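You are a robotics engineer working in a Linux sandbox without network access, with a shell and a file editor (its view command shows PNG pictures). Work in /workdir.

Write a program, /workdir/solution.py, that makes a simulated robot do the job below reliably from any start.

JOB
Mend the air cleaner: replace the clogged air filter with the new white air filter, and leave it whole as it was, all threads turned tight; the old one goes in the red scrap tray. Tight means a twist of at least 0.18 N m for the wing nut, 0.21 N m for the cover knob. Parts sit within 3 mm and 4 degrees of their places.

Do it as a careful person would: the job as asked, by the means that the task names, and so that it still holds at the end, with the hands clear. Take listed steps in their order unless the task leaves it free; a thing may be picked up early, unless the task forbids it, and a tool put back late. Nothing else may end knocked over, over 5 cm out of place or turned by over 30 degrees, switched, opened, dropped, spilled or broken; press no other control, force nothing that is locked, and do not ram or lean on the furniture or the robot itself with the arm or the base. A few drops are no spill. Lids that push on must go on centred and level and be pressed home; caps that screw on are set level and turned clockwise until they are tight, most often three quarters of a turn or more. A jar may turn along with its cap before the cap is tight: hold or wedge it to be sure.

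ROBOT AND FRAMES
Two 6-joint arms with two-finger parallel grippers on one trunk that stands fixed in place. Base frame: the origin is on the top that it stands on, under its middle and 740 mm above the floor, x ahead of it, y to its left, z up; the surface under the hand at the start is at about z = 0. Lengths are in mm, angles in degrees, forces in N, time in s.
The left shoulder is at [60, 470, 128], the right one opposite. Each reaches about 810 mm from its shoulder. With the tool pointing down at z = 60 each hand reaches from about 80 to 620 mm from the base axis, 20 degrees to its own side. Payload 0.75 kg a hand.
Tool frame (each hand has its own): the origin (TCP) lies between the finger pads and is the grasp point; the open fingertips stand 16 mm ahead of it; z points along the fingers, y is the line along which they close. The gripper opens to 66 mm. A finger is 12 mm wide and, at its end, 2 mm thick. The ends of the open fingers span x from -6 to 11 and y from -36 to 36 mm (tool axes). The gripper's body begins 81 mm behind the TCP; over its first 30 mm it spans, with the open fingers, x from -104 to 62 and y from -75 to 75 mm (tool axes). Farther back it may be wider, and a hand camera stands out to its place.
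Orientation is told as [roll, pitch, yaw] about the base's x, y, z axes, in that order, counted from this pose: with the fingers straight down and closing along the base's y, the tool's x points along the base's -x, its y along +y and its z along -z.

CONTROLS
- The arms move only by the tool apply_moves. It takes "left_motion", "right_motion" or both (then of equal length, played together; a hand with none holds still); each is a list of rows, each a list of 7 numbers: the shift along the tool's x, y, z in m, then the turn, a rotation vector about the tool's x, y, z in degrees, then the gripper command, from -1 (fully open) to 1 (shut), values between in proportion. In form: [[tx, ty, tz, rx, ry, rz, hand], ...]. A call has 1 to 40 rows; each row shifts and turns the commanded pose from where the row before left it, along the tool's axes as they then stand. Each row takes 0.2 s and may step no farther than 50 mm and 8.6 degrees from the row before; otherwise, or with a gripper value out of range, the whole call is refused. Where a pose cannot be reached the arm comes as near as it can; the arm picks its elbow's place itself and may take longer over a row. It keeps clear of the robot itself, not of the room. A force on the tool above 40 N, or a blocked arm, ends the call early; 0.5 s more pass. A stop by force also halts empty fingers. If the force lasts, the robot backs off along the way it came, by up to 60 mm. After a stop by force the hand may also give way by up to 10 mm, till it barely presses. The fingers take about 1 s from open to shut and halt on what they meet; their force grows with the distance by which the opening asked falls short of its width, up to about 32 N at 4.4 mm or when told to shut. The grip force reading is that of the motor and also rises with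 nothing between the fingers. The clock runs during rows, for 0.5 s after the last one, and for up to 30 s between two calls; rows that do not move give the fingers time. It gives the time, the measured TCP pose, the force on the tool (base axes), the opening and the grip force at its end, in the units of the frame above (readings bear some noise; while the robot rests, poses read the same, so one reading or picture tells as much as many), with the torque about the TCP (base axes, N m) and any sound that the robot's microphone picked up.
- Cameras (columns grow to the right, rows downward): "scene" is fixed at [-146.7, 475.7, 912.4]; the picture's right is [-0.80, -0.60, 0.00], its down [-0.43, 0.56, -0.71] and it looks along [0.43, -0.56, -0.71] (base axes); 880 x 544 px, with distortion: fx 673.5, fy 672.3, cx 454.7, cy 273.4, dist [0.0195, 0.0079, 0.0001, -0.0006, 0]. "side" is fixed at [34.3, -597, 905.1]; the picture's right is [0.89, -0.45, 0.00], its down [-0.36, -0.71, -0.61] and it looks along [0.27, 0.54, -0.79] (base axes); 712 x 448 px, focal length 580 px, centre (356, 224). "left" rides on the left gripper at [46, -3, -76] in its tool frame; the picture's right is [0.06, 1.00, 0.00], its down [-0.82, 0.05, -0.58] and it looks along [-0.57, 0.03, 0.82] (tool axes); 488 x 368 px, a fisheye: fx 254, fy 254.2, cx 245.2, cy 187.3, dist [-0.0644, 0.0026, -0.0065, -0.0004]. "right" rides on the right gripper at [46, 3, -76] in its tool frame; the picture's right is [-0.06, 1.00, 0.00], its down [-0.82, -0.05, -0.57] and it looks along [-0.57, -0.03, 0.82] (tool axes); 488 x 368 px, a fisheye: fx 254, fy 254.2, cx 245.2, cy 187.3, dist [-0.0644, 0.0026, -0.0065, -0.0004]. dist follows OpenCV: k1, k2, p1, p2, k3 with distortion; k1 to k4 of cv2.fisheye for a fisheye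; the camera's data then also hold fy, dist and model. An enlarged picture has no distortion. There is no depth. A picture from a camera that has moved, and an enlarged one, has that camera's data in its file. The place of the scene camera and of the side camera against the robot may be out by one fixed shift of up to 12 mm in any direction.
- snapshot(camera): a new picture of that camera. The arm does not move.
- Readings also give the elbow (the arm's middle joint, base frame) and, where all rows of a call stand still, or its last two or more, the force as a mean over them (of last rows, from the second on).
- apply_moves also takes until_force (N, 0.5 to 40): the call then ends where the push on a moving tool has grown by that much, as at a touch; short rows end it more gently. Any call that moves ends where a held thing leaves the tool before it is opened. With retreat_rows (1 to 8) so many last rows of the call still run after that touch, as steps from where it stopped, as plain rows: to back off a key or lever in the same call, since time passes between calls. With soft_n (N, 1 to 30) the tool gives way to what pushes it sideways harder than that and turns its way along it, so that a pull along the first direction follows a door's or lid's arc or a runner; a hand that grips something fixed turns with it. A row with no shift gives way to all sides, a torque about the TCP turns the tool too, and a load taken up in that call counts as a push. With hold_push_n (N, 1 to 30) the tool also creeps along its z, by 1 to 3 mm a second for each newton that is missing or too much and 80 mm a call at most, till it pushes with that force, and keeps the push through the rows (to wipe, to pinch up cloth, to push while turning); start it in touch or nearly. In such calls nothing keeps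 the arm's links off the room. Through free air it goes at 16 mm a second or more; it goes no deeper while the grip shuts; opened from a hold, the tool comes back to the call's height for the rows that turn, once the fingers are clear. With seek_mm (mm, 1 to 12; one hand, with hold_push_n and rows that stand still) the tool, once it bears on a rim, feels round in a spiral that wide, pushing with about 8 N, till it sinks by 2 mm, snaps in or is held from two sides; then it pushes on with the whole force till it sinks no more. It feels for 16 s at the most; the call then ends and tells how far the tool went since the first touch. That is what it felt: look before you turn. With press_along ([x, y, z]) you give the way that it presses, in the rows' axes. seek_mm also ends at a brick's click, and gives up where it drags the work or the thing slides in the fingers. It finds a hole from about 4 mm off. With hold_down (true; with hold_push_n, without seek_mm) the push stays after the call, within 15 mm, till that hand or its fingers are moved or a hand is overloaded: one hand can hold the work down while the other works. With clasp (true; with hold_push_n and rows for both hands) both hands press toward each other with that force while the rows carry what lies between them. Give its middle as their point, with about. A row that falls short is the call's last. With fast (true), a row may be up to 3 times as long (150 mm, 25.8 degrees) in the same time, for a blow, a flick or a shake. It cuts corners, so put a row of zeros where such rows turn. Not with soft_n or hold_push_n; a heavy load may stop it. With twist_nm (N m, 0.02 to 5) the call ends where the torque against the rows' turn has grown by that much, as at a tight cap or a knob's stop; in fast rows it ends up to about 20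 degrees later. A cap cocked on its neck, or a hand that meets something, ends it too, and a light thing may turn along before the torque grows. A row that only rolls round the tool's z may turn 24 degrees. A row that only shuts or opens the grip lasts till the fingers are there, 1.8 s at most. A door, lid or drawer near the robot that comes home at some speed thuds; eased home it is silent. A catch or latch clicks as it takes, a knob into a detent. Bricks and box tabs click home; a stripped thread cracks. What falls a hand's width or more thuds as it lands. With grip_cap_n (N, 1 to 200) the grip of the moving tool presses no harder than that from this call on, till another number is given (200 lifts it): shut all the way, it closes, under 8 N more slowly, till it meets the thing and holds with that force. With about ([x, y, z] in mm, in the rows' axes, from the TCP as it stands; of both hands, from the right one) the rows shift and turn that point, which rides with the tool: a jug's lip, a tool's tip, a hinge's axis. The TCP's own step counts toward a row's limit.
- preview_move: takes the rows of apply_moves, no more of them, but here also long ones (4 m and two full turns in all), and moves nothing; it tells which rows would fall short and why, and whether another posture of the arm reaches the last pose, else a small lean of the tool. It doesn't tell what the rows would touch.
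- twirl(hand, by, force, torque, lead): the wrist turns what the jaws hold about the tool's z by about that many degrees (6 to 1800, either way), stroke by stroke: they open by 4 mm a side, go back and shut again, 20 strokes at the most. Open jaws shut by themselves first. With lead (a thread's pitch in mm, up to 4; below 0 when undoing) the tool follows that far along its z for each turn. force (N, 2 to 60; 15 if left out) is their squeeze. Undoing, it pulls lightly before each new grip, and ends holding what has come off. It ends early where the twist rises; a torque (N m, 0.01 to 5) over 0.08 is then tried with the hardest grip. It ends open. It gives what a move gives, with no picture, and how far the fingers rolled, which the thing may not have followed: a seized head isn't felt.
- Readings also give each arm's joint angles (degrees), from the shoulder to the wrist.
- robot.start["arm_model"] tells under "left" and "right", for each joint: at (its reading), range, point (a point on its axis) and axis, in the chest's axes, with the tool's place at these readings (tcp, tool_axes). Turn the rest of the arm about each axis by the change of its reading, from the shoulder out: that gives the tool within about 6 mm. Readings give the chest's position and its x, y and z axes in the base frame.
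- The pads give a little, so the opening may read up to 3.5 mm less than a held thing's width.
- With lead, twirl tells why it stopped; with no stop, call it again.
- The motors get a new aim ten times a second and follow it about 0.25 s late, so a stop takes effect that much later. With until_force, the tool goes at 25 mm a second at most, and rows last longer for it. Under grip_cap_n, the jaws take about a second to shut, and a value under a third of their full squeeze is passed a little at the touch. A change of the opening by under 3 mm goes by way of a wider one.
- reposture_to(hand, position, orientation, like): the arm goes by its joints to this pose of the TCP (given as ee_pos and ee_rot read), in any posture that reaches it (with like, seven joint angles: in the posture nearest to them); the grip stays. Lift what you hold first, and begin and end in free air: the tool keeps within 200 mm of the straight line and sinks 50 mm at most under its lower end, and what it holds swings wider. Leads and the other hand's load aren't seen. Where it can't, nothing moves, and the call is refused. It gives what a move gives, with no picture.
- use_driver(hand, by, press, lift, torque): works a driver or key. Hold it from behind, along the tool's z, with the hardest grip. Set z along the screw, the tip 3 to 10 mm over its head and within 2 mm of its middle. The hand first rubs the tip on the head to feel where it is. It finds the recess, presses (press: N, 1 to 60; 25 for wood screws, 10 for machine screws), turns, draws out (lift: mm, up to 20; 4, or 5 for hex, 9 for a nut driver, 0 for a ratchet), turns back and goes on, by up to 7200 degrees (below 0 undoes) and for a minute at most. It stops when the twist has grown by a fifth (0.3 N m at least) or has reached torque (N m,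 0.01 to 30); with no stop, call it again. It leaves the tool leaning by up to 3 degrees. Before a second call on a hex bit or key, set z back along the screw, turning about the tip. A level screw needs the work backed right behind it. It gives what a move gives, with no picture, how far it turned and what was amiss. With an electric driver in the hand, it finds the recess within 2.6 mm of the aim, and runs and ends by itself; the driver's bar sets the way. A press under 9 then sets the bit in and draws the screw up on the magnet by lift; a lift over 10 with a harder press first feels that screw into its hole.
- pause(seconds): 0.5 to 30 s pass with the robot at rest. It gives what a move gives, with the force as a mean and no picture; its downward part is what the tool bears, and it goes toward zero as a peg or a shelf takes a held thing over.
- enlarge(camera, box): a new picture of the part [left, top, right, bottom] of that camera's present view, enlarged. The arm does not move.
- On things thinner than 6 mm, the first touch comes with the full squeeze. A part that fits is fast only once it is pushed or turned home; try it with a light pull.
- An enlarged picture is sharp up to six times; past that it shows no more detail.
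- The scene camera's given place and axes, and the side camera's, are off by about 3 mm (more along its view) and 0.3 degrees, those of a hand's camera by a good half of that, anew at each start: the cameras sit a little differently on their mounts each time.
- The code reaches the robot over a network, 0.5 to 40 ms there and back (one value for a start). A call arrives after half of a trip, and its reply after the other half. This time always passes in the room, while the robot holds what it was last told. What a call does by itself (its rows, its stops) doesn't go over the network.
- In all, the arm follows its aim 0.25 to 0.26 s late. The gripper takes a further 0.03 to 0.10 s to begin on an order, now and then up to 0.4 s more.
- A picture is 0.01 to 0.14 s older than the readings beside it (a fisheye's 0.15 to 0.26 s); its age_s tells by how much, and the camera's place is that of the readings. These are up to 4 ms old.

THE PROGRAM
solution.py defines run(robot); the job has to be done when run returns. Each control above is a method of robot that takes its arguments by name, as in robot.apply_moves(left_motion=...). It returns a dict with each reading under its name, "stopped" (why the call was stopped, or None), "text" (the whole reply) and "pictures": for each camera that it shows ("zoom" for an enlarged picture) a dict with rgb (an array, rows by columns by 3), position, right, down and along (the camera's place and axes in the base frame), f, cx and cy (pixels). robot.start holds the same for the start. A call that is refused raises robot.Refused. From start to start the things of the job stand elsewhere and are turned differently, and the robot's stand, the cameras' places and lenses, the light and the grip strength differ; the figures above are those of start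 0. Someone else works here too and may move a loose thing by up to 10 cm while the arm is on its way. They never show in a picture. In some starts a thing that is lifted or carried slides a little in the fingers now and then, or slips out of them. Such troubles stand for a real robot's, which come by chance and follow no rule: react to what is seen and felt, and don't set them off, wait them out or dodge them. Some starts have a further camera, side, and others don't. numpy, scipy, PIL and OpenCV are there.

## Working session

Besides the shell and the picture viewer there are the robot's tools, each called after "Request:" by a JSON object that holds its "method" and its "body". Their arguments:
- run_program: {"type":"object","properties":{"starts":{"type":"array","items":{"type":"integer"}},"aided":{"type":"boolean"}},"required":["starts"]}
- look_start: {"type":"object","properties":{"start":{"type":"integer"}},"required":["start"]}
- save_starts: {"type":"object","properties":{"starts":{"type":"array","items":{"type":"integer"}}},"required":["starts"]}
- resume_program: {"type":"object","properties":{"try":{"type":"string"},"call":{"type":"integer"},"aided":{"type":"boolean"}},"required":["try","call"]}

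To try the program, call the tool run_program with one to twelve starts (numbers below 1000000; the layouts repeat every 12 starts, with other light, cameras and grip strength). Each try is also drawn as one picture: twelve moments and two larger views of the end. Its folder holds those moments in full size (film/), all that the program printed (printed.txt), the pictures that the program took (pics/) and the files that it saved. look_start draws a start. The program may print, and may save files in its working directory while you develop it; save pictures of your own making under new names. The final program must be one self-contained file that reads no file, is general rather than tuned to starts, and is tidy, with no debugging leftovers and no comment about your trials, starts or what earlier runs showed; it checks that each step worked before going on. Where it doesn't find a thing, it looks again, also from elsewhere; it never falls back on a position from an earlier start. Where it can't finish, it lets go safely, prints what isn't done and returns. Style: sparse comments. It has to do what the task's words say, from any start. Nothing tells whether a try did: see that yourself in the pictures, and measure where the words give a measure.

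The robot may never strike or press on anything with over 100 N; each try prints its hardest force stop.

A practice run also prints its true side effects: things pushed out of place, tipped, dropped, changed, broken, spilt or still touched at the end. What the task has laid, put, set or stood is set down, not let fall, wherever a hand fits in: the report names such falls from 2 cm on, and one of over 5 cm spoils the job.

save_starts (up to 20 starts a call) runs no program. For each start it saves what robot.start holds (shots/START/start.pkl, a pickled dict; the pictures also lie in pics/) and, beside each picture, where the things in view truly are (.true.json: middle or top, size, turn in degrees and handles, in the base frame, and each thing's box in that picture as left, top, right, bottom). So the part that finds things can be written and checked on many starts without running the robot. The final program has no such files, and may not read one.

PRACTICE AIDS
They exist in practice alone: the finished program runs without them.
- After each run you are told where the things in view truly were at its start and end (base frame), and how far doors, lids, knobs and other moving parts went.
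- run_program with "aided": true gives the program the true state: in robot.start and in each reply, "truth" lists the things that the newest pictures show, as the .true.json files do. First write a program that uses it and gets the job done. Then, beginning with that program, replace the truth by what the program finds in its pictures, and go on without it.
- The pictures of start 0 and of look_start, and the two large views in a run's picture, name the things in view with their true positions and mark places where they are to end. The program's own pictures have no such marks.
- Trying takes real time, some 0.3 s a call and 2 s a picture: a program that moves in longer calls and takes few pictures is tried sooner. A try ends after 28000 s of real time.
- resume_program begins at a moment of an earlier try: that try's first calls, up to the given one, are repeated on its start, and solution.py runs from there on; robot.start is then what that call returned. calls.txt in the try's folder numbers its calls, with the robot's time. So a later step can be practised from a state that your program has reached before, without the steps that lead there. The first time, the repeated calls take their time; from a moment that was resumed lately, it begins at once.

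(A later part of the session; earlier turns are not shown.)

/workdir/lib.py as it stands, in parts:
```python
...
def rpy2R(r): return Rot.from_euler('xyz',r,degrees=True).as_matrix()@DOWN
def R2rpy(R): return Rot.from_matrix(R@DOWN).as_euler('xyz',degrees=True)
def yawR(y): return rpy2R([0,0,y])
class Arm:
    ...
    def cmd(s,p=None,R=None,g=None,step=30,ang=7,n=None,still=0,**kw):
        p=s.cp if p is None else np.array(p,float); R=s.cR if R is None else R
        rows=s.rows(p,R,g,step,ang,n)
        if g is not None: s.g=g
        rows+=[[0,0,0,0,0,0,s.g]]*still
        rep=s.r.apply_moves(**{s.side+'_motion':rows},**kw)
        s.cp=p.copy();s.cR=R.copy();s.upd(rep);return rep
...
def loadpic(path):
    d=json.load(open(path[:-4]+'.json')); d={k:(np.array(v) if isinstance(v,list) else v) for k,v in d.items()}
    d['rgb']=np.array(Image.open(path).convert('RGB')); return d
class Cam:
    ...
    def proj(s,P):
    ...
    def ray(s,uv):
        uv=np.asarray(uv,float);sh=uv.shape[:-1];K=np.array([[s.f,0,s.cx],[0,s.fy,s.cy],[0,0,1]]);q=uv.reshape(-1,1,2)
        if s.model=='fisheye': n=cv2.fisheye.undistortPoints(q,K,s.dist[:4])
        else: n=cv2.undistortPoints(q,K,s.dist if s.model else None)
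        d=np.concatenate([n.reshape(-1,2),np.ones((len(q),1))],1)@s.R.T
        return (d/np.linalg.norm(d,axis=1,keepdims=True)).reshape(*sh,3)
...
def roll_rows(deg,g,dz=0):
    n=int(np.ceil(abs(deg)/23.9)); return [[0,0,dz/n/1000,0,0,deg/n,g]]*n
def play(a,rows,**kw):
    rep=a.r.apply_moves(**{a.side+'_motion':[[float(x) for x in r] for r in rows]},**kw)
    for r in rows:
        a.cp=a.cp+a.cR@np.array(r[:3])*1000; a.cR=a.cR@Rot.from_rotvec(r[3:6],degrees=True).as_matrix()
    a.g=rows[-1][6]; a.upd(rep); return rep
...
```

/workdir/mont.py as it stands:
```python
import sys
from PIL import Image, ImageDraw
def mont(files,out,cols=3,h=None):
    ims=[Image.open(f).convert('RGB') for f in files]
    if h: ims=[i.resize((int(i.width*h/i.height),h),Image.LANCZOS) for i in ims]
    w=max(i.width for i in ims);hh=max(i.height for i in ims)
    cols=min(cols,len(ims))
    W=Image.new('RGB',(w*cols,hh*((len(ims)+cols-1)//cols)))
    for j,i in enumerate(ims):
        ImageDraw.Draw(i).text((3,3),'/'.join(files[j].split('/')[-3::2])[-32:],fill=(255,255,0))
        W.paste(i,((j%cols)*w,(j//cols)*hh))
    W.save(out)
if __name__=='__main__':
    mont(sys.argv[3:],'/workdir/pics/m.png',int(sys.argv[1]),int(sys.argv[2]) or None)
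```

```bash
cd /workdir; d=$(ls -d runs/* | tail -1); head -32 $d/printed.txt | cut -c1-100; tail -1 $d/calls.txt; python3 mont.py 5 380 $(ls $d/pics/*zoom.png | while read f; do python3 -c "
import sys;from PIL import Image
sys.exit(Image.open('$f').width!=488)" && echo $f; done | head -15)
```

```text
0 [ 258.7 -278.1  156.2] 12.9 [260.0, -280.0, 145.0] 64.0 0
1 [ 258.6 -277.6  157. ] 12.5 [260.0, -280.0, 145.0] -115.0 0
2 [ 258.5 -277.1  157.8] 12.9 [260.0, -280.0, 146.0] 65.0 0
3 [ 258.8 -277.4  158.8] 12.9 [260.0, -280.0, 146.0] -115.0 0
4 [ 258.5 -276.9  159.5] 12.5 [260.0, -280.0, 147.0] 65.0 0
5 [ 258.7 -278.   160. ] 12.5 [260.0, -280.0, 148.0] -114.0 0
6 [ 258.6 -277.   160.9] 12.5 [260.0, -280.0, 148.0] 65.0 0
up t 192.1 p [ 258.7 -277.5  166.1] rpy [ 1.4  1.7 90.4] cmd-p [ 0.49 -1.65 42.62] F [2.3 1.3 4. ] T
    TRUE wing nut [260.0, -280.0, 148.0] size [36.0, 16.0, 18.0] yaw 87.0 tilt 0 [139.0, 157.0] {}
touch t 207.2 p [ 261.5 -275.5  166.8] rpy [ 22.4   4.7 109. ] cmd-p [1802.1 -572.7    0. ] F [-3.  
    TRUE wing nut [260.0, -280.0, 148.0] size [36.0, 16.0, 18.0] yaw 90.0 tilt 0 [139.0, 157.0] {}
    TRUE wing nut [260.0, -280.0, 148.0] size [36.0, 16.0, 18.0] yaw 90.0 tilt 0 [139.0, 157.0] {}
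Traceback (most recent call last):
  File "solution.py", line 27, in run
    settle(a,C+U*200,yawR(43)); look()
    ~~~~~~^^^^^^^^^^^^^^^^^^^^
  File "/workdir/lib.py", line 75, in settle
    a.cmd(p+getattr(a,'bias',0),R,**kw)
    ~~~~~^^^^^^^^^^^^^^^^^^^^^^^^^^^^^^
  File "/workdir/lib.py", line 30, in cmd
    rep=s.r.apply_moves(**{s.side+'_motion':rows},**kw)
Refused: the rows must be a list of 1 to 40 entries
163 211.3 s apply_moves
```

View /workdir/pics/m.png

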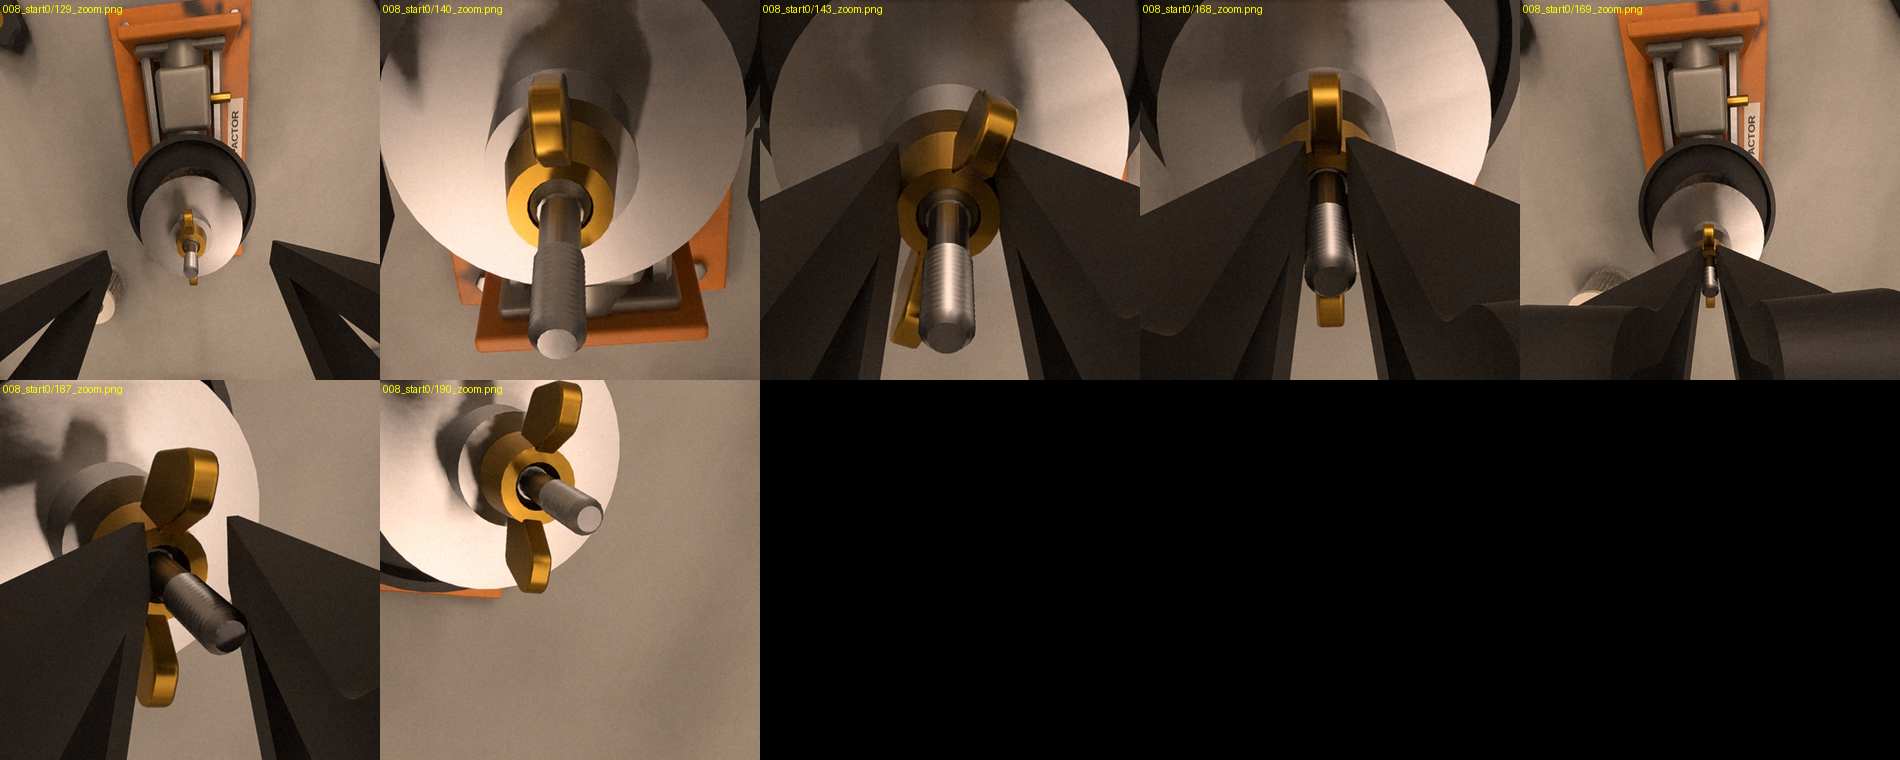

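```bash
cd /workdir; cat > rect.py <<'E'
from lib import *
def topview(c,x0,x1,y0,y1,z,s):
    X,Y=np.meshgrid(np.arange(x1,x0,-1/s),np.arange(y1,y0,-1/s),indexing='ij')
    uv=c.proj(np.stack([X,Y,np.full_like(X,z)],-1)).astype(np.float32)
    return cv2.remap(c.rgb,uv[...,0],uv[...,1],cv2.INTER_CUBIC)
E
python3 - <<'E'
from rect import *
ims=[]
for f,C in (('runs/007_start0/pics/057_zoom.png',(260,-280)),('runs/007_start0/pics/119_zoom.png',(260,-280)),('runs/007_start0/pics/079_zoom.png',(260,-280))):
    c=Cam(loadpic(f)); im=topview(c,C[0]-80,C[0]+80,C[1]-160,C[1]+80,6,3).copy()
    for x in range(-80,81,20): cv2.line(im,(0,(80-x)*3),(8,(80-x)*3),(0,255,0)); cv2.putText(im,str(x),(10,(80-x)*3+4),0,.35,(0,255,0))
    for y in range(-160,81,20): cv2.line(im,((80-y)*3,0),((80-y)*3,8),(0,255,0)); cv2.putText(im,str(y),((80-y)*3-8,20),0,.35,(0,255,0))
    ims.append(im)
z=np.array(Image.open('runs/007_start0/pics/057_zoom.png').resize((720,480)))
Image.fromarray(np.vstack([np.hstack(ims[:2]),np.hstack([ims[2],z])])).save('pics/m.png')
E
```

```text
(no output)
```

View /workdir/pics/m.png

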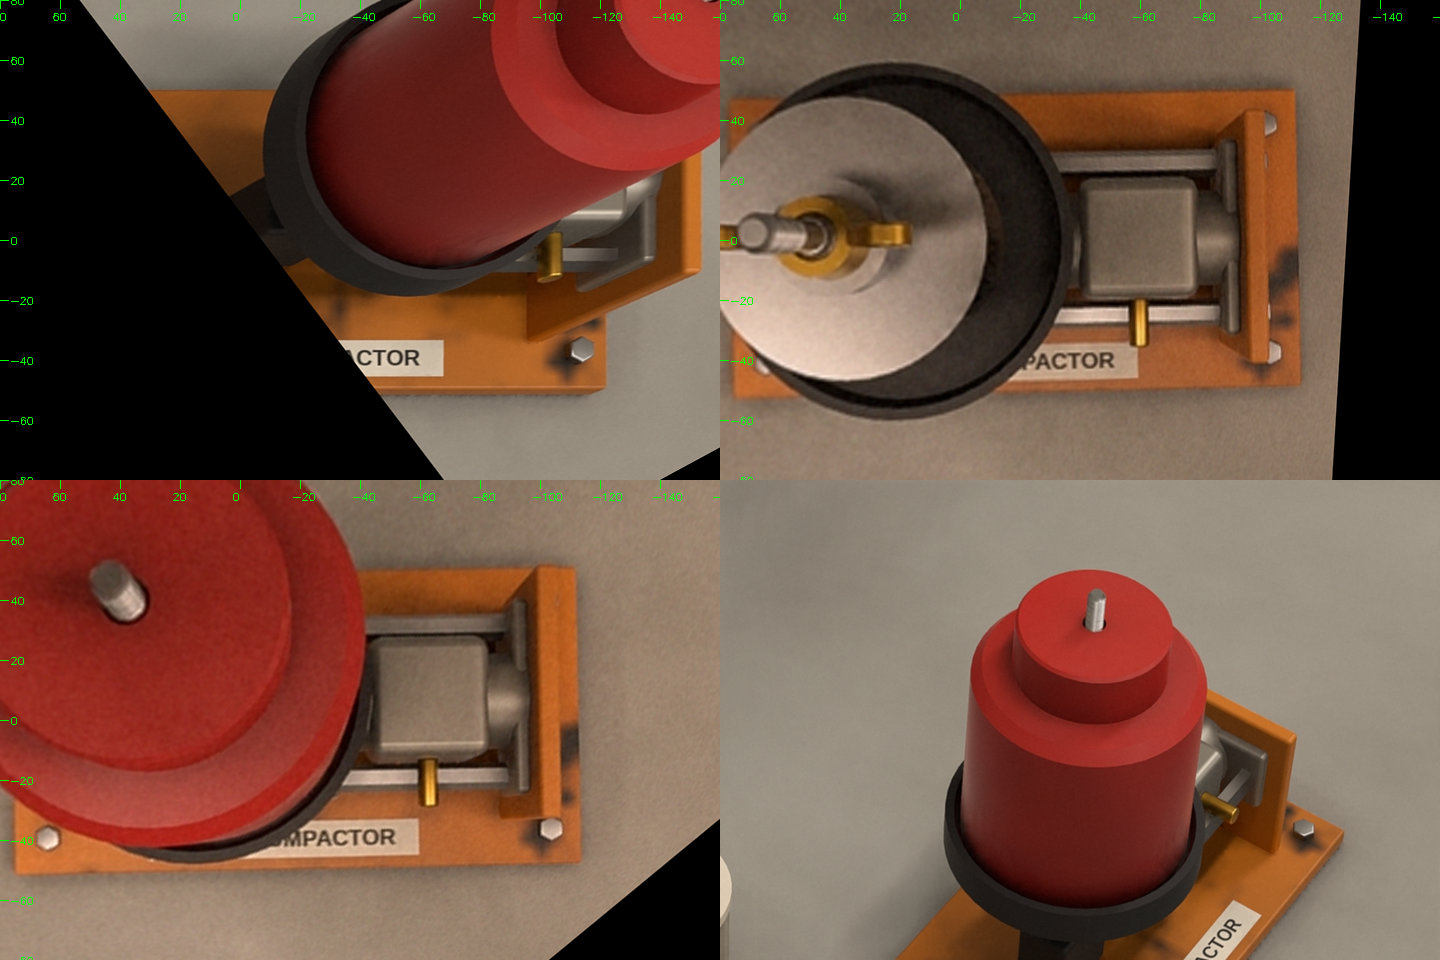

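```bash
cd /workdir; cat > trk.py <<'E'
from lib import *
from scipy.ndimage import gaussian_filter1d
def gains(rgb):
    a=rgb[::3,::3].reshape(-1,3).astype(float); l=a.mean(1)
    a=a[(l>np.percentile(l,55))&(l<240)]
    c=a/a.mean(1,keepdims=True); m=np.median(c,0)
    for _ in range(3): m=np.median(c[np.abs(c-m).max(1)<0.06],0)
    return 1/m
def circle(r,z,n=90,sign=1):
    a=np.arange(n)*2*np.pi/n; d=np.c_[np.cos(a),np.sin(a),0*a]
    return d*r+[0,0,z], np.c_[-d[:,1],d[:,0],0*a], d
def line(a,b,out,n):
    a=np.array(a,float);b=np.array(b,float);t=(np.arange(n)+.5)[:,None]/n
    return a+t*(b-a), np.tile((b-a)/np.linalg.norm(b-a),(n,1)), np.tile(np.array(out,float),(n,1))
def hid_cyl(c,P,r,z0,z1):
    d=P-c; ta=(z0-c[2])/d[:,2]; tb=(z1-c[2])/d[:,2]
    lo=np.clip(np.minimum(ta,tb),0,.995);hi=np.clip(np.maximum(ta,tb),0,.995)
    t=np.clip(-(d[:,:2]@c[:2])/((d[:,:2]**2).sum(1)+1e-9),lo,hi)
    return (hi>lo)&(np.linalg.norm(c[:2]+t[:,None]*d[:,:2],axis=1)<r)
def hid_box(c,P,lo,hi):
    d=P-c+1e-9; a=(np.array(lo)-c)/d;b=(np.array(hi)-c)/d
    return np.minimum(a,b).max(1)<np.minimum(np.maximum(a,b).min(1),.995)
def search(img,uv,nrm,rng,mix):
    s=np.arange(-rng-3,rng+3.01,.5); tg=nrm[:,::-1]*[1,-1]; pr=0
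    for k in (-1.5,0,1.5):
        q=(uv[:,None]+k*tg[:,None]+s[None,:,None]*nrm[:,None]).astype(np.float32)
        pr=pr+cv2.remap(img,q[...,0],q[...,1],cv2.INTER_LINEAR,borderMode=cv2.BORDER_REPLICATE)/3
    g=gaussian_filter1d(pr,1.6,axis=1,order=1)*2
    e=np.where(np.any(mix!=0,1)[:,None],-(g*mix[:,None]).sum(2),np.linalg.norm(g,axis=2)/1.7)
    sc=np.where((e>=np.roll(e,1,1))&(e>np.roll(e,-1,1))&(np.abs(s)<=rng),e*(1-.5*(s/rng)**2),-1)
    k=np.clip(sc.argmax(1),1,len(s)-2); i=np.arange(len(uv))
    a,b,c=e[i,k-1],e[i,k],e[i,k+1]
    return s[k]+.25*np.clip((a-c)/(a-2*b+c-1e-9),-1,1), np.where(sc[i,k]>0,b,0)
E
python3 - <<'E'
from trk import *
for side,pts in (('right',[(163,142),(167,160),(130,345),(326,133),(324,152),(375,335)]),):
    pic=loadpic('shots/0/pics/000_right.png'); c=Cam(pic); s=pickle.load(open('shots/0/start.pkl','rb'))
    R=rpy2R(s['right_ee_rot']);p=np.array(s['right_ee_pos'])
    o=R.T@(c.p-p); print(o, R.T@c.R)
    for uv in pts:
        d=R.T@c.ray(uv); y=33*np.sign(d[1]); print(uv,o+d*(y-o[1])/d[1])
ims=[Image.open(f'shots/{i}/pics/000_{s}.png').crop((60,100,430,368)).resize((740,536),Image.LANCZOS).point(lambda v:min(255,int(255*(v/255)**.55))) for i,s in ((0,'right'),(5,'right'),(3,'left'),(7,'left'))]
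W=Image.new('RGB',(1480,1072))
for j,i in enumerate(ims): W.paste(i,(j%2*740,j//2*536))
W.save('pics/m.png')
E
```

```text
[ 46.     2.97 -75.93] [[-0.06 -0.82 -0.57]
 [ 1.   -0.05 -0.04]
 [ 0.   -0.57  0.82]]
(163, 142) [  7.05 -33.    14.61]
(167, 160) [ -1.38 -33.    14.53]
(130, 345) [-17.98 -33.   -58.17]
(326, 133) [ 6.89 33.   15.07]
(324, 152) [-1.99 33.   15.48]
(375, 335) [-15.23  33.   -58.03]
```

View /workdir/pics/m.png

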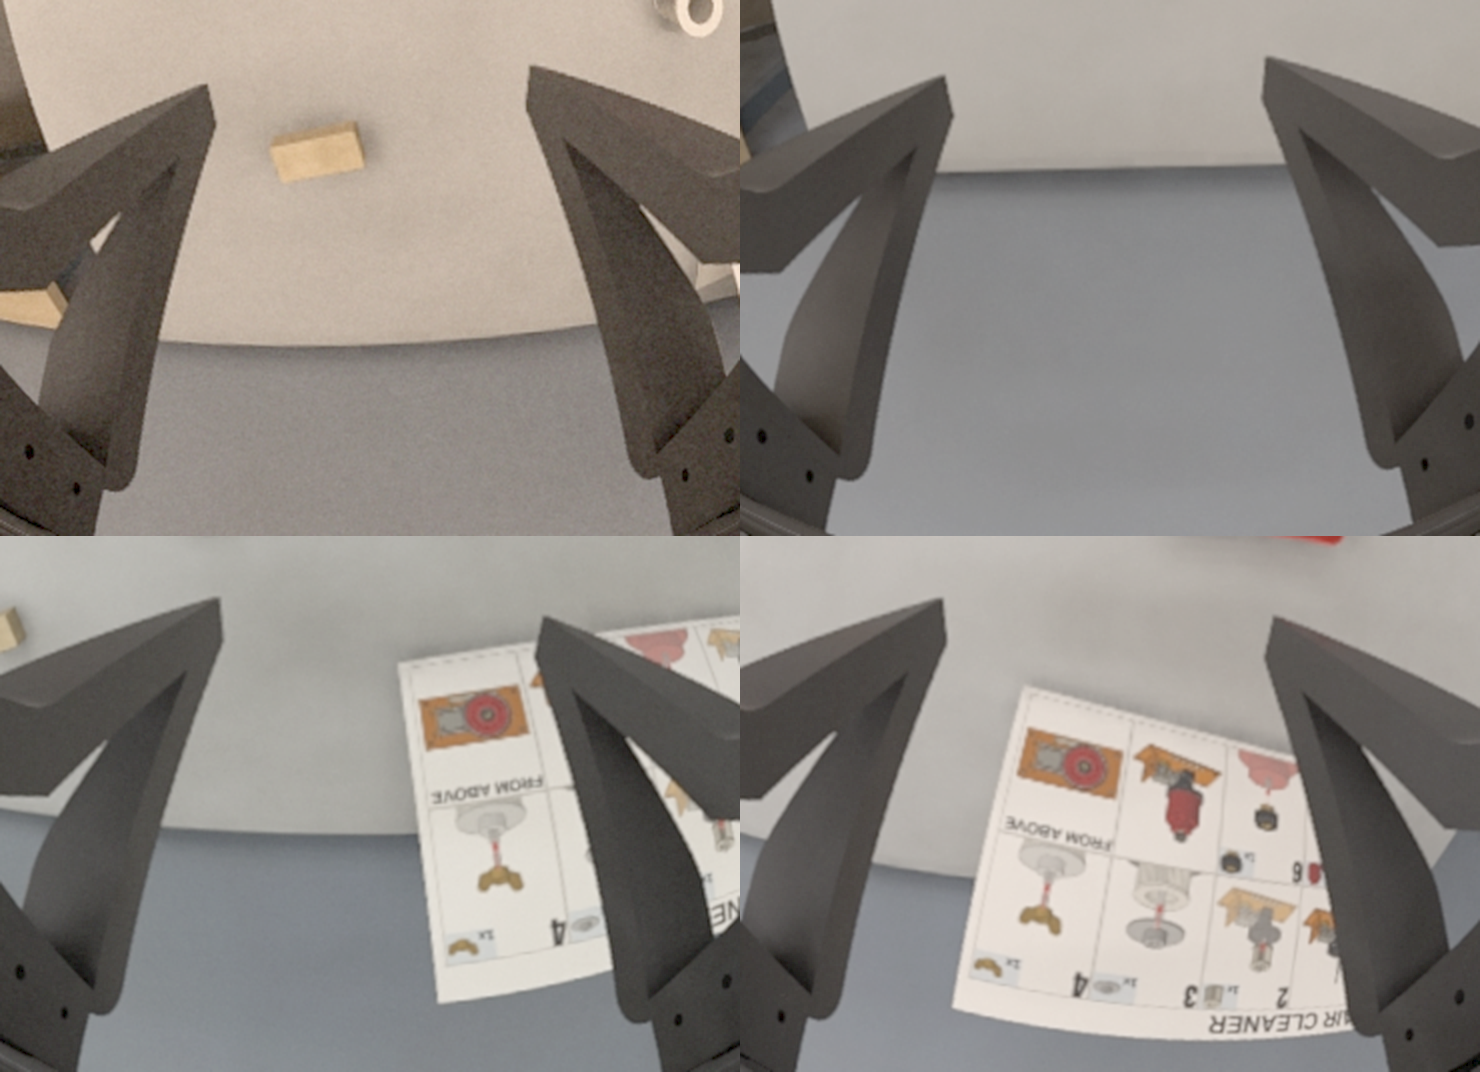

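```bash
cd /workdir; cat > ba.py <<'E'
from trk import *
from scipy.optimize import least_squares
import sys
PAR=dict(bx=50,by0=-118,by1=72,bz=5,dr=45.5,dz=80,dri=42,cr=39.5,cz=136.5,kr=6.1,kh=3.2,pr=28,pz=124,hr=4,tr=25,sr=3,nr=6.9,nz=145,nh=4.3,tipz=174,tipr=1.8,br=11)
WARM=np.array([.7,0,-.7]);LUM=np.ones(3)/3;ANY=np.zeros(3)
def model(p,c,state):
    F=[]
    def add(name,g,mix,occ=True): F.append((name,*g,np.tile(mix,(len(g[0]),1)),np.full(len(g[0]),occ)))
    X,Y0,Y1=p['bx'],p['by0'],p['by1']
    for a,b,o in (((X,Y0),(X,Y1),(1,0)),((-X,Y0),(-X,Y1),(-1,0)),((-X,Y0),(X,Y0),(0,-1)),((-X,Y1),(X,Y1),(0,1))):
        z=0 if (c[:2]-a)@o>0 else p['bz']
        add('base',line([*a,z],[*b,z],[*o,0],60 if o[0] else 32),WARM)
    g=circle(p['dr'],p['dz']); m=g[2][:,:2]@c[:2]<45.5+3
    add('dish',[x[m] for x in g],-LUM)
    if state in('knob','cover'):
        g=circle(p['cr'],p['cz']); m=g[2][:,:2]@c[:2]<39.5
        add('cover',[x[m] for x in g],np.array([.7,-.7,0]),False)
    if state=='knob':
        add('kr',circle(p['kr'],181,30),WARM,False)
    if state=='nut':
        g=circle(p['pr'],p['pz']); m=g[2][:,:2]@c[:2]<28+5
        add('plate',[x[m] for x in g],ANY,False)
    if state!='knob':
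        u=c[:2]/np.linalg.norm(c[:2]);al=np.arccos(3/np.linalg.norm(c[:2]))
        for sg in (1,-1):
            d=np.cos(al)*u+sg*np.sin(al)*np.array([-u[1],u[0]])
            add('stud',line([*d*p['sr'],162],[*d*p['sr'],171],[*d,0],10),ANY,False)
        add('tip',circle(p['tipr'],p['tipz'],16),ANY,False)
    return [np.concatenate([[f[0]]*len(f[1]) for f in F])]+[np.concatenate([f[k] for f in F]) for k in range(1,6)]
def hidden(c,P,state,name):
    h=hid_box(c,P,[-37,-104,0],[37,-93,64])|hid_box(c,P,[-28,-93,10],[28,-30,58])&(name=='base')|hid_cyl(c,P,47,66,81)&(name=='base')|hid_cyl(c,P,25,0,70)&(name=='base')
    if state in('knob','cover'): h|=hid_cyl(c,P,40.5,80,140)|hid_cyl(c,P,27,80,160)
    else: h|=hid_cyl(c,P,29.5,80,126)
    return h
def posed(c0,x):
    c=Cam.__new__(Cam);c.__dict__.update(c0.__dict__);dR=Rot.from_rotvec(x[3:],degrees=True).as_matrix();piv=np.array([0,0,170.])
    c.R=dR@c0.R;c.p=piv+dR@(c0.p-piv)+x[:3];return c
def observe(c,img,p,state,rng):
    name,P,T,N,mix,occ=model(p,c.p,state)
    uv=c.proj(P);t=c.proj(P+.1*T)-uv;t/=np.linalg.norm(t,axis=1,keepdims=True);n=t[:,::-1]*[1,-1]
    n*=np.sign(((c.proj(P+.1*N)-uv)*n).sum(1))[:,None]
    H,W=img.shape[:2]
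    ok=~(hidden(c.p,P,state,name)&occ)&(uv>4).all(1)&(uv<[W-5,H-5]).all(1)
    s,e=search(img,uv,n,rng,mix); ok&=e>1.5
    return ok,uv+s[:,None]*n,n,name,c.p.copy(),np.clip(e/5,0,1)
def resid(c,p,state,ob):
    ok,q,n,name,cp,w=ob; P=model(p,cp,state)[1]
    return (((c.proj(P)-q)*n).sum(1)*w)[ok]
def load(f,C,state,g):
    c=Cam(loadpic(f)); c.p=c.p-[*C,0]; c.cx-=OFF;c.cy-=OFF
    return dict(f=f,c0=c,img=(c.rgb*g).astype(np.float32),state=state,x=np.zeros(6))
OFF=0.5
def fit(v,p,rngs=(30,20,12,8,5,3,3)):
    for rng in rngs:
        ob=observe(posed(v['c0'],v['x']),v['img'],p,v['state'],rng)
        v['x']=least_squares(lambda x:np.r_[resid(posed(v['c0'],x),p,v['state'],ob),x*.01],v['x'],loss='cauchy',f_scale=rng/8,diff_step=None).x
    v['ob']=ob; v['r']=resid(posed(v['c0'],v['x']),p,v['state'],ob)
def draw(v,p):
    c=posed(v['c0'],v['x']);im=cv2.resize(c.rgb,None,fx=2,fy=2,interpolation=cv2.INTER_CUBIC);ok=v['ob'][0]
    uv=c.proj(model(p,v['ob'][4],v['state'])[1])[ok]
    for u,r in zip(uv,v['r']): cv2.circle(im,(int((u[0]*2+.5)*8),int((u[1]*2+.5)*8)),12,(0,255,0) if abs(r)<.7 else (0,0,255),-1,cv2.LINE_AA,3)
    return im
if __name__=='__main__':
    g={k:gains(loadpic(f'shots/0/pics/000_{k}.png')['rgb']) for k in('right','scene','side')};print(g)
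    V=[load(f'runs/007_start0/pics/{n:03d}_zoom.png',(260,-280),s,g[k]) for n,s,k in [(9,'knob','right'),(11,'knob','right'),(13,'knob','right'),(16,'knob','right'),(18,'knob','right'),(79,'cover','right'),(119,'nut','right'),(128,'nut','right'),(57,'cover','scene'),(58,'cover','side'),(109,'nut','scene'),(110,'nut','side')]]
    p=dict(PAR)
    for v in V:
        if v['c0'].f>1000:
            v['x'][:3]=0
        fit(v,p,(50,40,30,20,12,8,5,3) if v['c0'].f>1000 else (20,12,8,5,3))
    free=['bx','by0','by1','bz','dr','dz','cz','kr','pr','pz','sr','tipz','tipr','cr']
    for rng in (6,4,3,2):
        obs=[observe(posed(v['c0'],v['x']),v['img'],p,v['state'],rng*(2 if v['c0'].f>1000 else 1)) for v in V]
        def fun(z):
            q=dict(p);q.update(zip(free,z))
            return np.concatenate([resid(posed(v['c0'],z[len(free)+6*i:][:6]),q,v['state'],obs[i]) for i,v in enumerate(V)]+[[(q['bx']-50)*30]]+[(z[:len(free)]-[PAR[k] for k in free])*.1]+[z[len(free)+6*i+3:][:3]*(5 if v['c0'].f>1000 else 0) for i,v in enumerate(V)])
        z=least_squares(fun,np.r_[[p[k] for k in free],np.concatenate([v['x'] for v in V])],loss='cauchy',f_scale=.4,max_nfev=12).x
        p.update(zip(free,z))
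        for i,v in enumerate(V): v['x']=z[len(free)+6*i:][:6]
        print({k:round(float(p[k]),2) for k in free})
    for v in V:
        fit(v,p,(3,)); print(v['f'][-12:],v['x'],len(v['r']),np.median(np.abs(v['r'])).round(2))
    ims=[cv2.resize(draw(V[i],p),(int(640*V[i]['img'].shape[1]/V[i]['img'].shape[0]),640),interpolation=cv2.INTER_AREA) for i in (0,5,6,10,7)]
    Image.fromarray(np.vstack([np.hstack(ims[:3]),np.pad(np.hstack(ims[3:]),((0,0),(0,1920-sum(i.shape[1] for i in ims[3:])),(0,0)))])).save('pics/m.png')
E
time python3 ba.py
```

```text
{'right': array([0.86, 1.01, 1.18]), 'scene': array([0.93, 0.99, 1.1 ]), 'side': array([0.91, 0.99, 1.13])}
{'bx': 50.05, 'by0': -120.06, 'by1': 70.3, 'bz': 5.95, 'dr': 45.13, 'dz': 78.05, 'cz': 136.85, 'kr': 6.3, 'pr': 28.05, 'pz': 124.73, 'sr': 3.01, 'tipz': 171.04, 'tipr': 2.56, 'cr': 39.68}
{'bx': 50.46, 'by0': -121.13, 'by1': 70.67, 'bz': 2.81, 'dr': 45.21, 'dz': 76.74, 'cz': 136.37, 'kr': 6.28, 'pr': 28.18, 'pz': 123.12, 'sr': 2.98, 'tipz': 170.85, 'tipr': 2.73, 'cr': 39.64}
{'bx': 50.51, 'by0': -121.25, 'by1': 70.74, 'bz': 2.68, 'dr': 45.27, 'dz': 76.64, 'cz': 136.31, 'kr': 6.28, 'pr': 28.23, 'pz': 123.06, 'sr': 2.99, 'tipz': 170.83, 'tipr': 2.78, 'cr': 39.69}
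{'bx': 50.54, 'by0': -121.31, 'by1': 70.79, 'bz': 2.62, 'dr': 45.29, 'dz': 76.61, 'cz': 136.28, 'kr': 6.29, 'pr': 28.25, 'pz': 123.06, 'sr': 2.99, 'tipz': 170.83, 'tipr': 2.8, 'cr': 39.73}
009_zoom.png [-0.84 -3.74  0.96 -1.07 -0.09 -1.16] 225 0.07
011_zoom.png [ 1.97 -1.55  0.55 -0.83  0.12  2.37] 224 0.08
013_zoom.png [-0.26 -1.39  0.6  -0.96  0.01 -5.35] 230 0.08
016_zoom.png [ 1.38 -4.71  1.02 -0.87 -0.28 -5.65] 223 0.06
018_zoom.png [ 2.97 -2.7   0.69 -0.75 -0.14 -3.84] 231 0.07
079_zoom.png [-0.69 -4.05  0.97 -1.03 -0.13 -1.15] 222 0.07
119_zoom.png [ 0.83 -4.76  0.63 -0.95 -0.27 -1.18] 274 0.07
128_zoom.png [ 0.33 -4.15  0.42 -0.93 -0.17 -1.07] 217 0.06
057_zoom.png [-1.35  3.62 -6.53 -1.48 -1.1  -0.69] 59 0.09
058_zoom.png [ 1.63 -5.26 -0.46  0.11  0.07  0.05] 107 0.08
109_zoom.png [-3.2   6.53  4.54  0.33  0.04  0.24] 121 0.14
110_zoom.png [ 1.77 -5.   -1.08  0.11  0.08 -0.01] 133 0.09
real	0m30.591s
user	0m30.266s
sys	0m0.351s
```

View /workdir/pics/m.png

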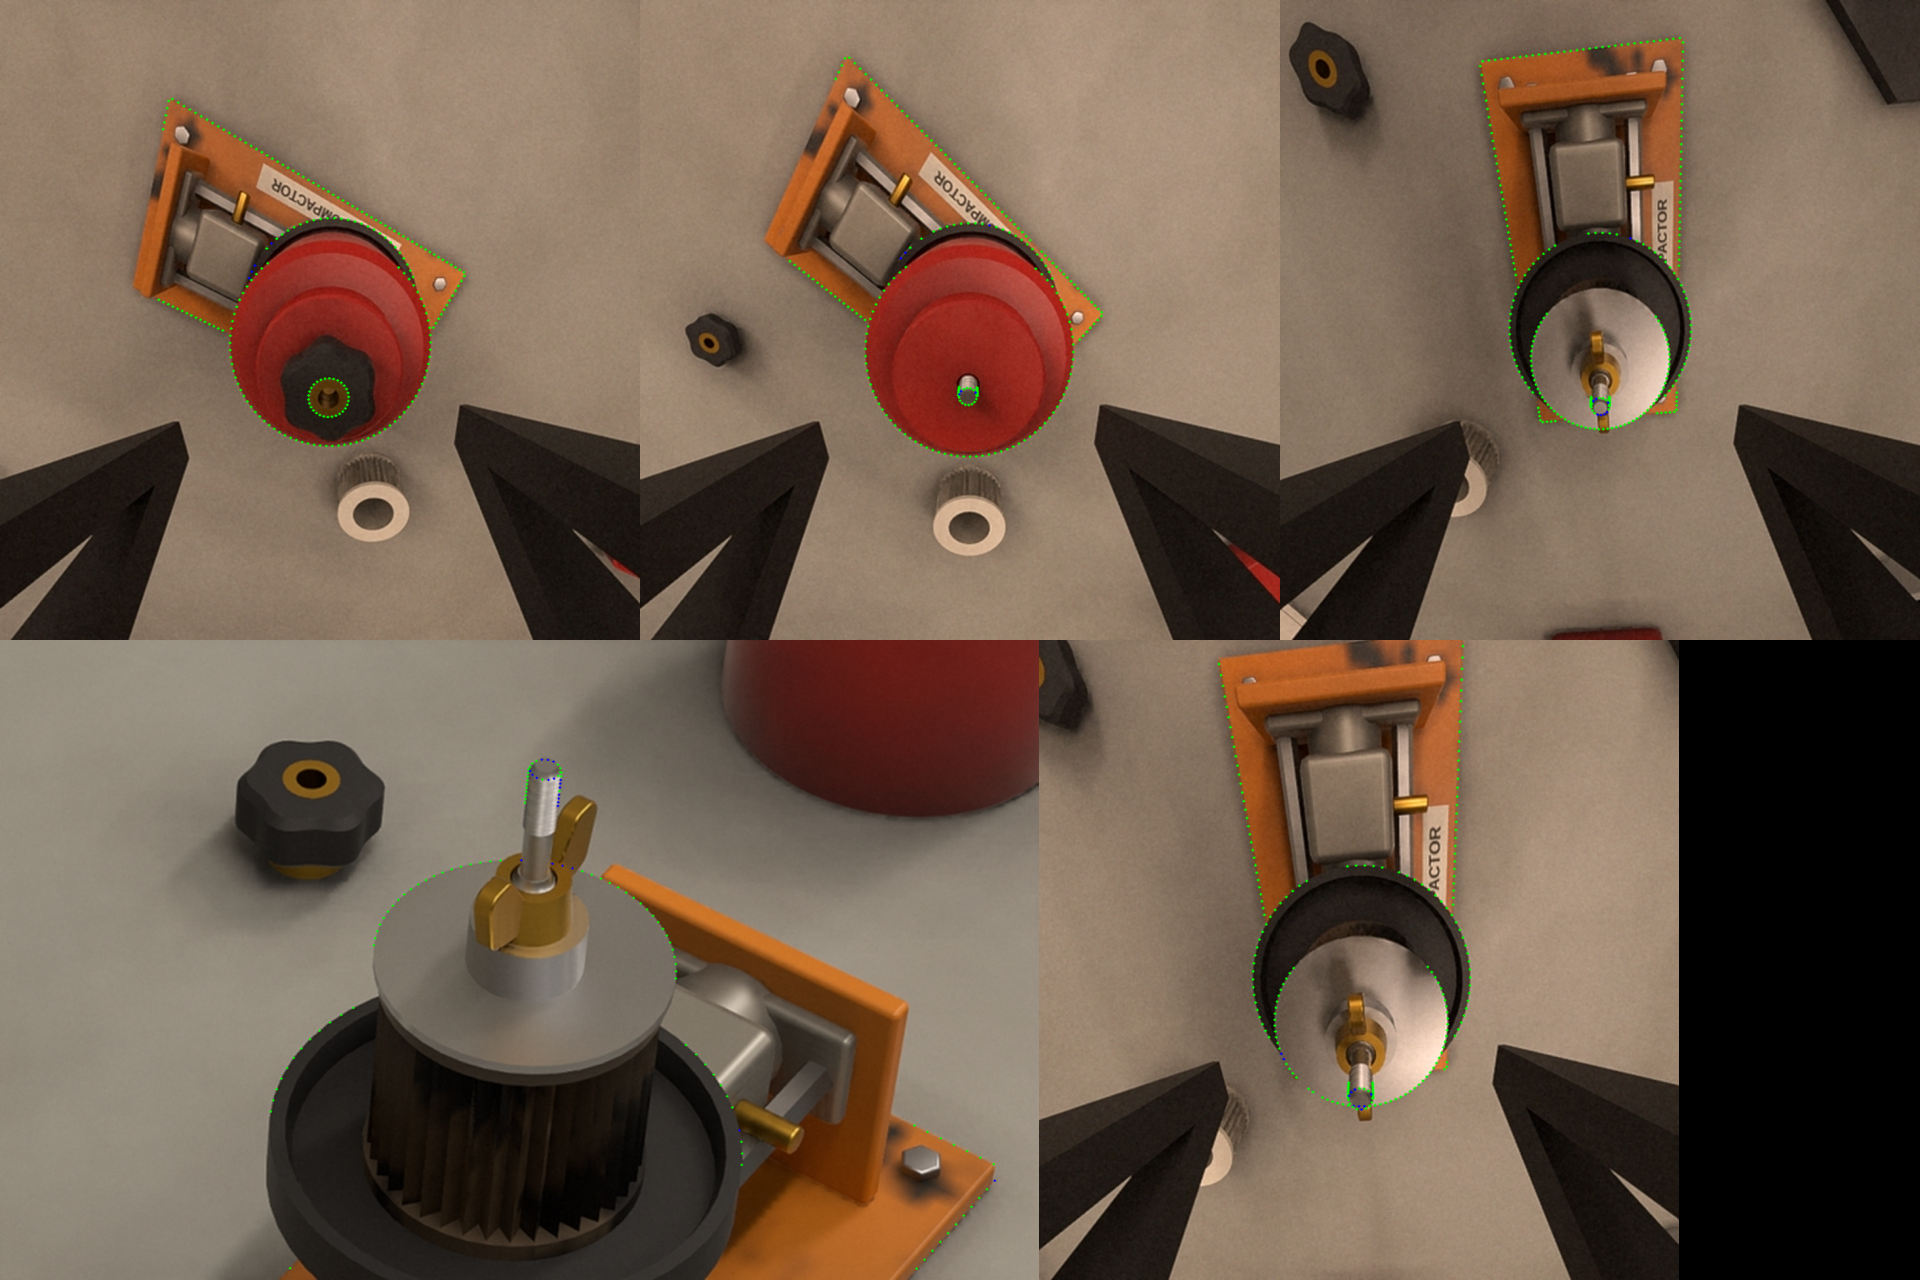

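```bash
cd /workdir; cat > solution.py <<'E'
import sys,time; sys.path.insert(0,'/workdir')
from lib import *
def run(robot):
    T={t['name']:t for t in robot.start['truth']}; C=np.array(T['air cleaner cover']['centre'])*[1,1,0]; U=np.array([0,0,1.])
    side='right' if C[1]<0 else 'left'; S=np.array([60,-470 if side=='right' else 470,0])
    a=Arm(robot,side); az=np.degrees(np.arctan2(*(C-S)[1::-1])); D=[]; t0=time.time()
    def look(tag):
        r=robot.enlarge(camera=side,box=[120,0,370,250]); D.append(dict(tag=tag,pic=r['pictures']['zoom'],p=a.p,R=a.R,q=a.q,w=a.w,C=C,side=side,cp=a.cp,cR=a.cR))
    u=(C-S)/np.linalg.norm(C-S); v=np.cross(U,u)
    y0=az if np.linalg.norm(C)>200 else az+90
    a.cmd(C-u*60+U*250,yawR(az)); a.cmd(C+U*235,yawR(y0)); look('first')
    out=[]
    for z in (152,180,260):
        ok=''
        for d in range(-165,166,15):
            b=Arm(robot,side); b.cp=a.cp;b.cR=a.cR
            rows=roll_rows(y0-az-d+1e-3,-1)+[[0,0,(235-z)/1000,0,0,0,-1]]
            r=robot.preview_move(**{side+'_motion':rows}); ok+='.' if 'short' not in r['text'] else 'X'
            if 'short' in r['text']: out.append(r['text'])
            if np.linalg.norm(C)>220 and d>-160: break
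        print(z,ok)
    print(out[:1],out[-1:])
    if np.linalg.norm(C)>200:
        for d in (-120,120,0):
            play(a,roll_rows(((R2rpy(a.cR)[2]-az+180)%360-180)-d,-1)); look('yaw')
    a.cmd(C+U*205); look('low')
    for t in ([5,0],[-5,0],[0,5],[0,-5]):
        a.cmd(C+U*215,Rot.from_rotvec(t[0]*u+t[1]*v,degrees=True).as_matrix()@yawR(y0)); look('tilt')
    a.cmd(C+U*235,yawR(y0)); look('again')
    for o in (-u*110,-u*90+v*110,-u*90-v*110,-u*220):
        a.cmd(C+o+U*(220 if np.linalg.norm(o)<200 else 90),yawR(np.degrees(np.arctan2(-o[1],-o[0])))); look('off')
    pickle.dump(D,open('D.pkl','wb')); print('real',time.time()-t0,t0%10000)
E
```

```text
(no output)
```

Request:
{"method": "run_program", "body": {"starts": [1,2,3,6,8,11], "aided": true}}

```text
start 1: the program ran to its end; ended at 22 s after 92 calls; force stops 0; side effects: none; picture: runs/009_start1/film.png
truly, at the start (base frame, mm): white air filter middle [145.0, 151.0, 25.0], turned 64.0 degrees; air cleaner cover middle [160.0, -80.0, 116.0], turned -90.0 degrees; cover knob middle [160.0, -80.0, 170.0], turned -90.0 degrees; red scrap tray top [180.0, 300.0, 4.0], turned -90.0 degrees; leaflet middle [396.0, 327.0, 133.0], turned -99.0 degrees; beige paver middle [420.0, -330.0, 12.0], turned -82.0 degrees; red scrap tray middle [180.0, 300.0, 18.0], turned -90.0 degrees
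truly, at the end (base frame, mm): white air filter middle [145.0, 151.0, 25.0], turned 64.0 degrees; air cleaner cover middle [160.0, -80.0, 116.0], turned -90.0 degrees; cover knob middle [160.0, -80.0, 170.0], turned -90.0 degrees; red scrap tray top [180.0, 300.0, 4.0], turned -90.0 degrees; beige paver middle [420.0, -330.0, 12.0], turned -82.0 degrees; leaflet middle [396.0, 327.0, 133.0], turned -99.0 degrees; red scrap tray middle [180.0, 300.0, 18.0], turned -90.0 degrees
152 .......................
180 .......................
260 .......................
[] []
real 44.281429290771484 3302.2414383888245

start 2: the program ran to its end; ended at 24 s after 92 calls; force stops 0; side effects: none; picture: runs/009_start2/film.png
truly, at the start (base frame, mm): white air filter middle [200.0, -84.0, 25.0], turned 0.0 degrees; air cleaner cover middle [10.0, -130.0, 116.0], turned -90.0 degrees; cover knob middle [10.0, -130.0, 170.0], turned -90.0 degrees; red scrap tray top [30.0, 250.0, 4.0], turned -90.0 degrees; leaflet middle [380.0, 286.0, 133.0], turned -80.0 degrees; beige paver middle [270.0, -380.0, 12.0], turned -82.0 degrees
truly, at the end (base frame, mm): white air filter middle [200.0, -84.0, 25.0], turned 0.0 degrees; air cleaner cover middle [10.0, -130.0, 116.0], turned -90.0 degrees; cover knob middle [10.0, -130.0, 170.0], turned -90.0 degrees; red scrap tray top [30.0, 250.0, 4.0], turned -90.0 degrees; beige paver middle [270.0, -380.0, 12.0], turned -82.0 degrees; leaflet middle [380.0, 286.0, 133.0], turned -80.0 degrees
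152 .......................
180 .......................
260 .......................
[] []
real 46.20233654975891 3300.939304590225

start 3: the program ran to its end; ended at 23 s after 92 calls; force stops 0; side effects: none; picture: runs/009_start3/film.png
truly, at the start (base frame, mm): white air filter middle [309.0, 57.0, 25.0], turned 31.0 degrees; air cleaner cover middle [160.0, 20.0, 116.0], turned -90.0 degrees; cover knob middle [160.0, 20.0, 170.0], turned -90.0 degrees; red scrap tray top [231.0, 233.0, 4.0], turned -127.0 degrees; red scrap tray middle [231.0, 233.0, 18.0], turned -127.0 degrees; beige paver middle [420.0, -230.0, 12.0], turned -82.0 degrees; leaflet middle [537.0, 439.0, 133.0], turned -79.0 degrees
truly, at the end (base frame, mm): white air filter middle [309.0, 57.0, 25.0], turned 31.0 degrees; air cleaner cover middle [160.0, 20.0, 116.0], turned -90.0 degrees; cover knob middle [160.0, 20.0, 170.0], turned -90.0 degrees; red scrap tray top [231.0, 233.0, 4.0], turned -127.0 degrees; red scrap tray middle [231.0, 233.0, 18.0], turned -127.0 degrees; beige paver middle [420.0, -230.0, 12.0], turned -82.0 degrees
152 .......................
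180 .......................
260 .......................
[] []
real 45.94818878173828 3272.9704835414886

start 6: the program ran to its end; ended at 24 s after 35 calls; force stops 0; side effects: none; picture: runs/009_start6/film.png
truly, at the start (base frame, mm): white air filter middle [365.0, 59.0, 25.0], turned -73.0 degrees; air cleaner cover middle [260.0, 20.0, 116.0], turned -90.0 degrees; cover knob middle [260.0, 20.0, 170.0], turned -90.0 degrees; red scrap tray top [280.0, 400.0, 4.0], turned -90.0 degrees; red scrap tray middle [280.0, 400.0, 18.0], turned -90.0 degrees; leaflet middle [535.0, 420.0, 133.0], turned -84.0 degrees
truly, at the end (base frame, mm): white air filter middle [365.0, 59.0, 25.0], turned -73.0 degrees; air cleaner cover middle [260.0, 20.0, 116.0], turned -90.0 degrees; cover knob middle [260.0, 20.0, 170.0], turned -90.0 degrees; red scrap tray top [280.0, 400.0, 4.0], turned -90.0 degrees; red scrap tray middle [280.0, 400.0, 18.0], turned -90.0 degrees; leaflet middle [535.0, 420.0, 133.0], turned -84.0 degrees
152 ..
180 ..
260 ..
[] []
real 39.594587087631226 3276.0204524993896

start 8: the program ran to its end; ended at 24 s after 92 calls; force stops 0; side effects: none; picture: runs/009_start8/film.png
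truly, at the start (base frame, mm): white air filter middle [106.0, -30.0, 25.0], turned -89.0 degrees; air cleaner cover middle [60.0, -180.0, 116.0], turned -90.0 degrees; cover knob middle [60.0, -180.0, 170.0], turned -90.0 degrees; red scrap tray top [80.0, 200.0, 4.0], turned -90.0 degrees; beige paver middle [320.0, -430.0, 12.0], turned -82.0 degrees; leaflet middle [325.0, 172.0, 133.0], turned -97.0 degrees
truly, at the end (base frame, mm): white air filter middle [106.0, -30.0, 25.0], turned -89.0 degrees; air cleaner cover middle [60.0, -180.0, 116.0], turned -90.0 degrees; cover knob middle [60.0, -180.0, 170.0], turned -90.0 degrees; red scrap tray top [80.0, 200.0, 4.0], turned -90.0 degrees; beige paver middle [320.0, -430.0, 12.0], turned -82.0 degrees; leaflet middle [325.0, 172.0, 133.0], turned -97.0 degrees
152 .......................
180 .......................
260 .......................
[] []
real 46.72468018531799 3275.2096676826477

start 11: the program ran to its end; ended at 25 s after 35 calls; force stops 0; side effects: none; picture: runs/009_start11/film.png
truly, at the start (base frame, mm): white air filter middle [367.0, 60.0, 25.0], turned 100.0 degrees; air cleaner cover middle [260.0, -80.0, 116.0], turned -90.0 degrees; cover knob middle [260.0, -80.0, 170.0], turned -90.0 degrees; red scrap tray top [280.0, 300.0, 4.0], turned -90.0 degrees; red scrap tray middle [280.0, 300.0, 18.0], turned -90.0 degrees
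truly, at the end (base frame, mm): white air filter middle [367.0, 60.0, 25.0], turned 100.0 degrees; air cleaner cover middle [260.0, -80.0, 116.0], turned -90.0 degrees; cover knob middle [260.0, -80.0, 170.0], turned -90.0 degrees; red scrap tray top [280.0, 300.0, 4.0], turned -90.0 degrees; red scrap tray middle [280.0, 300.0, 18.0], turned -90.0 degrees; beige paver middle [520.0, -330.0, 12.0], turned -82.0 degrees
152 ..
180 ..
260 ..
[] []
real 41.97379660606384 3276.093713760376
```

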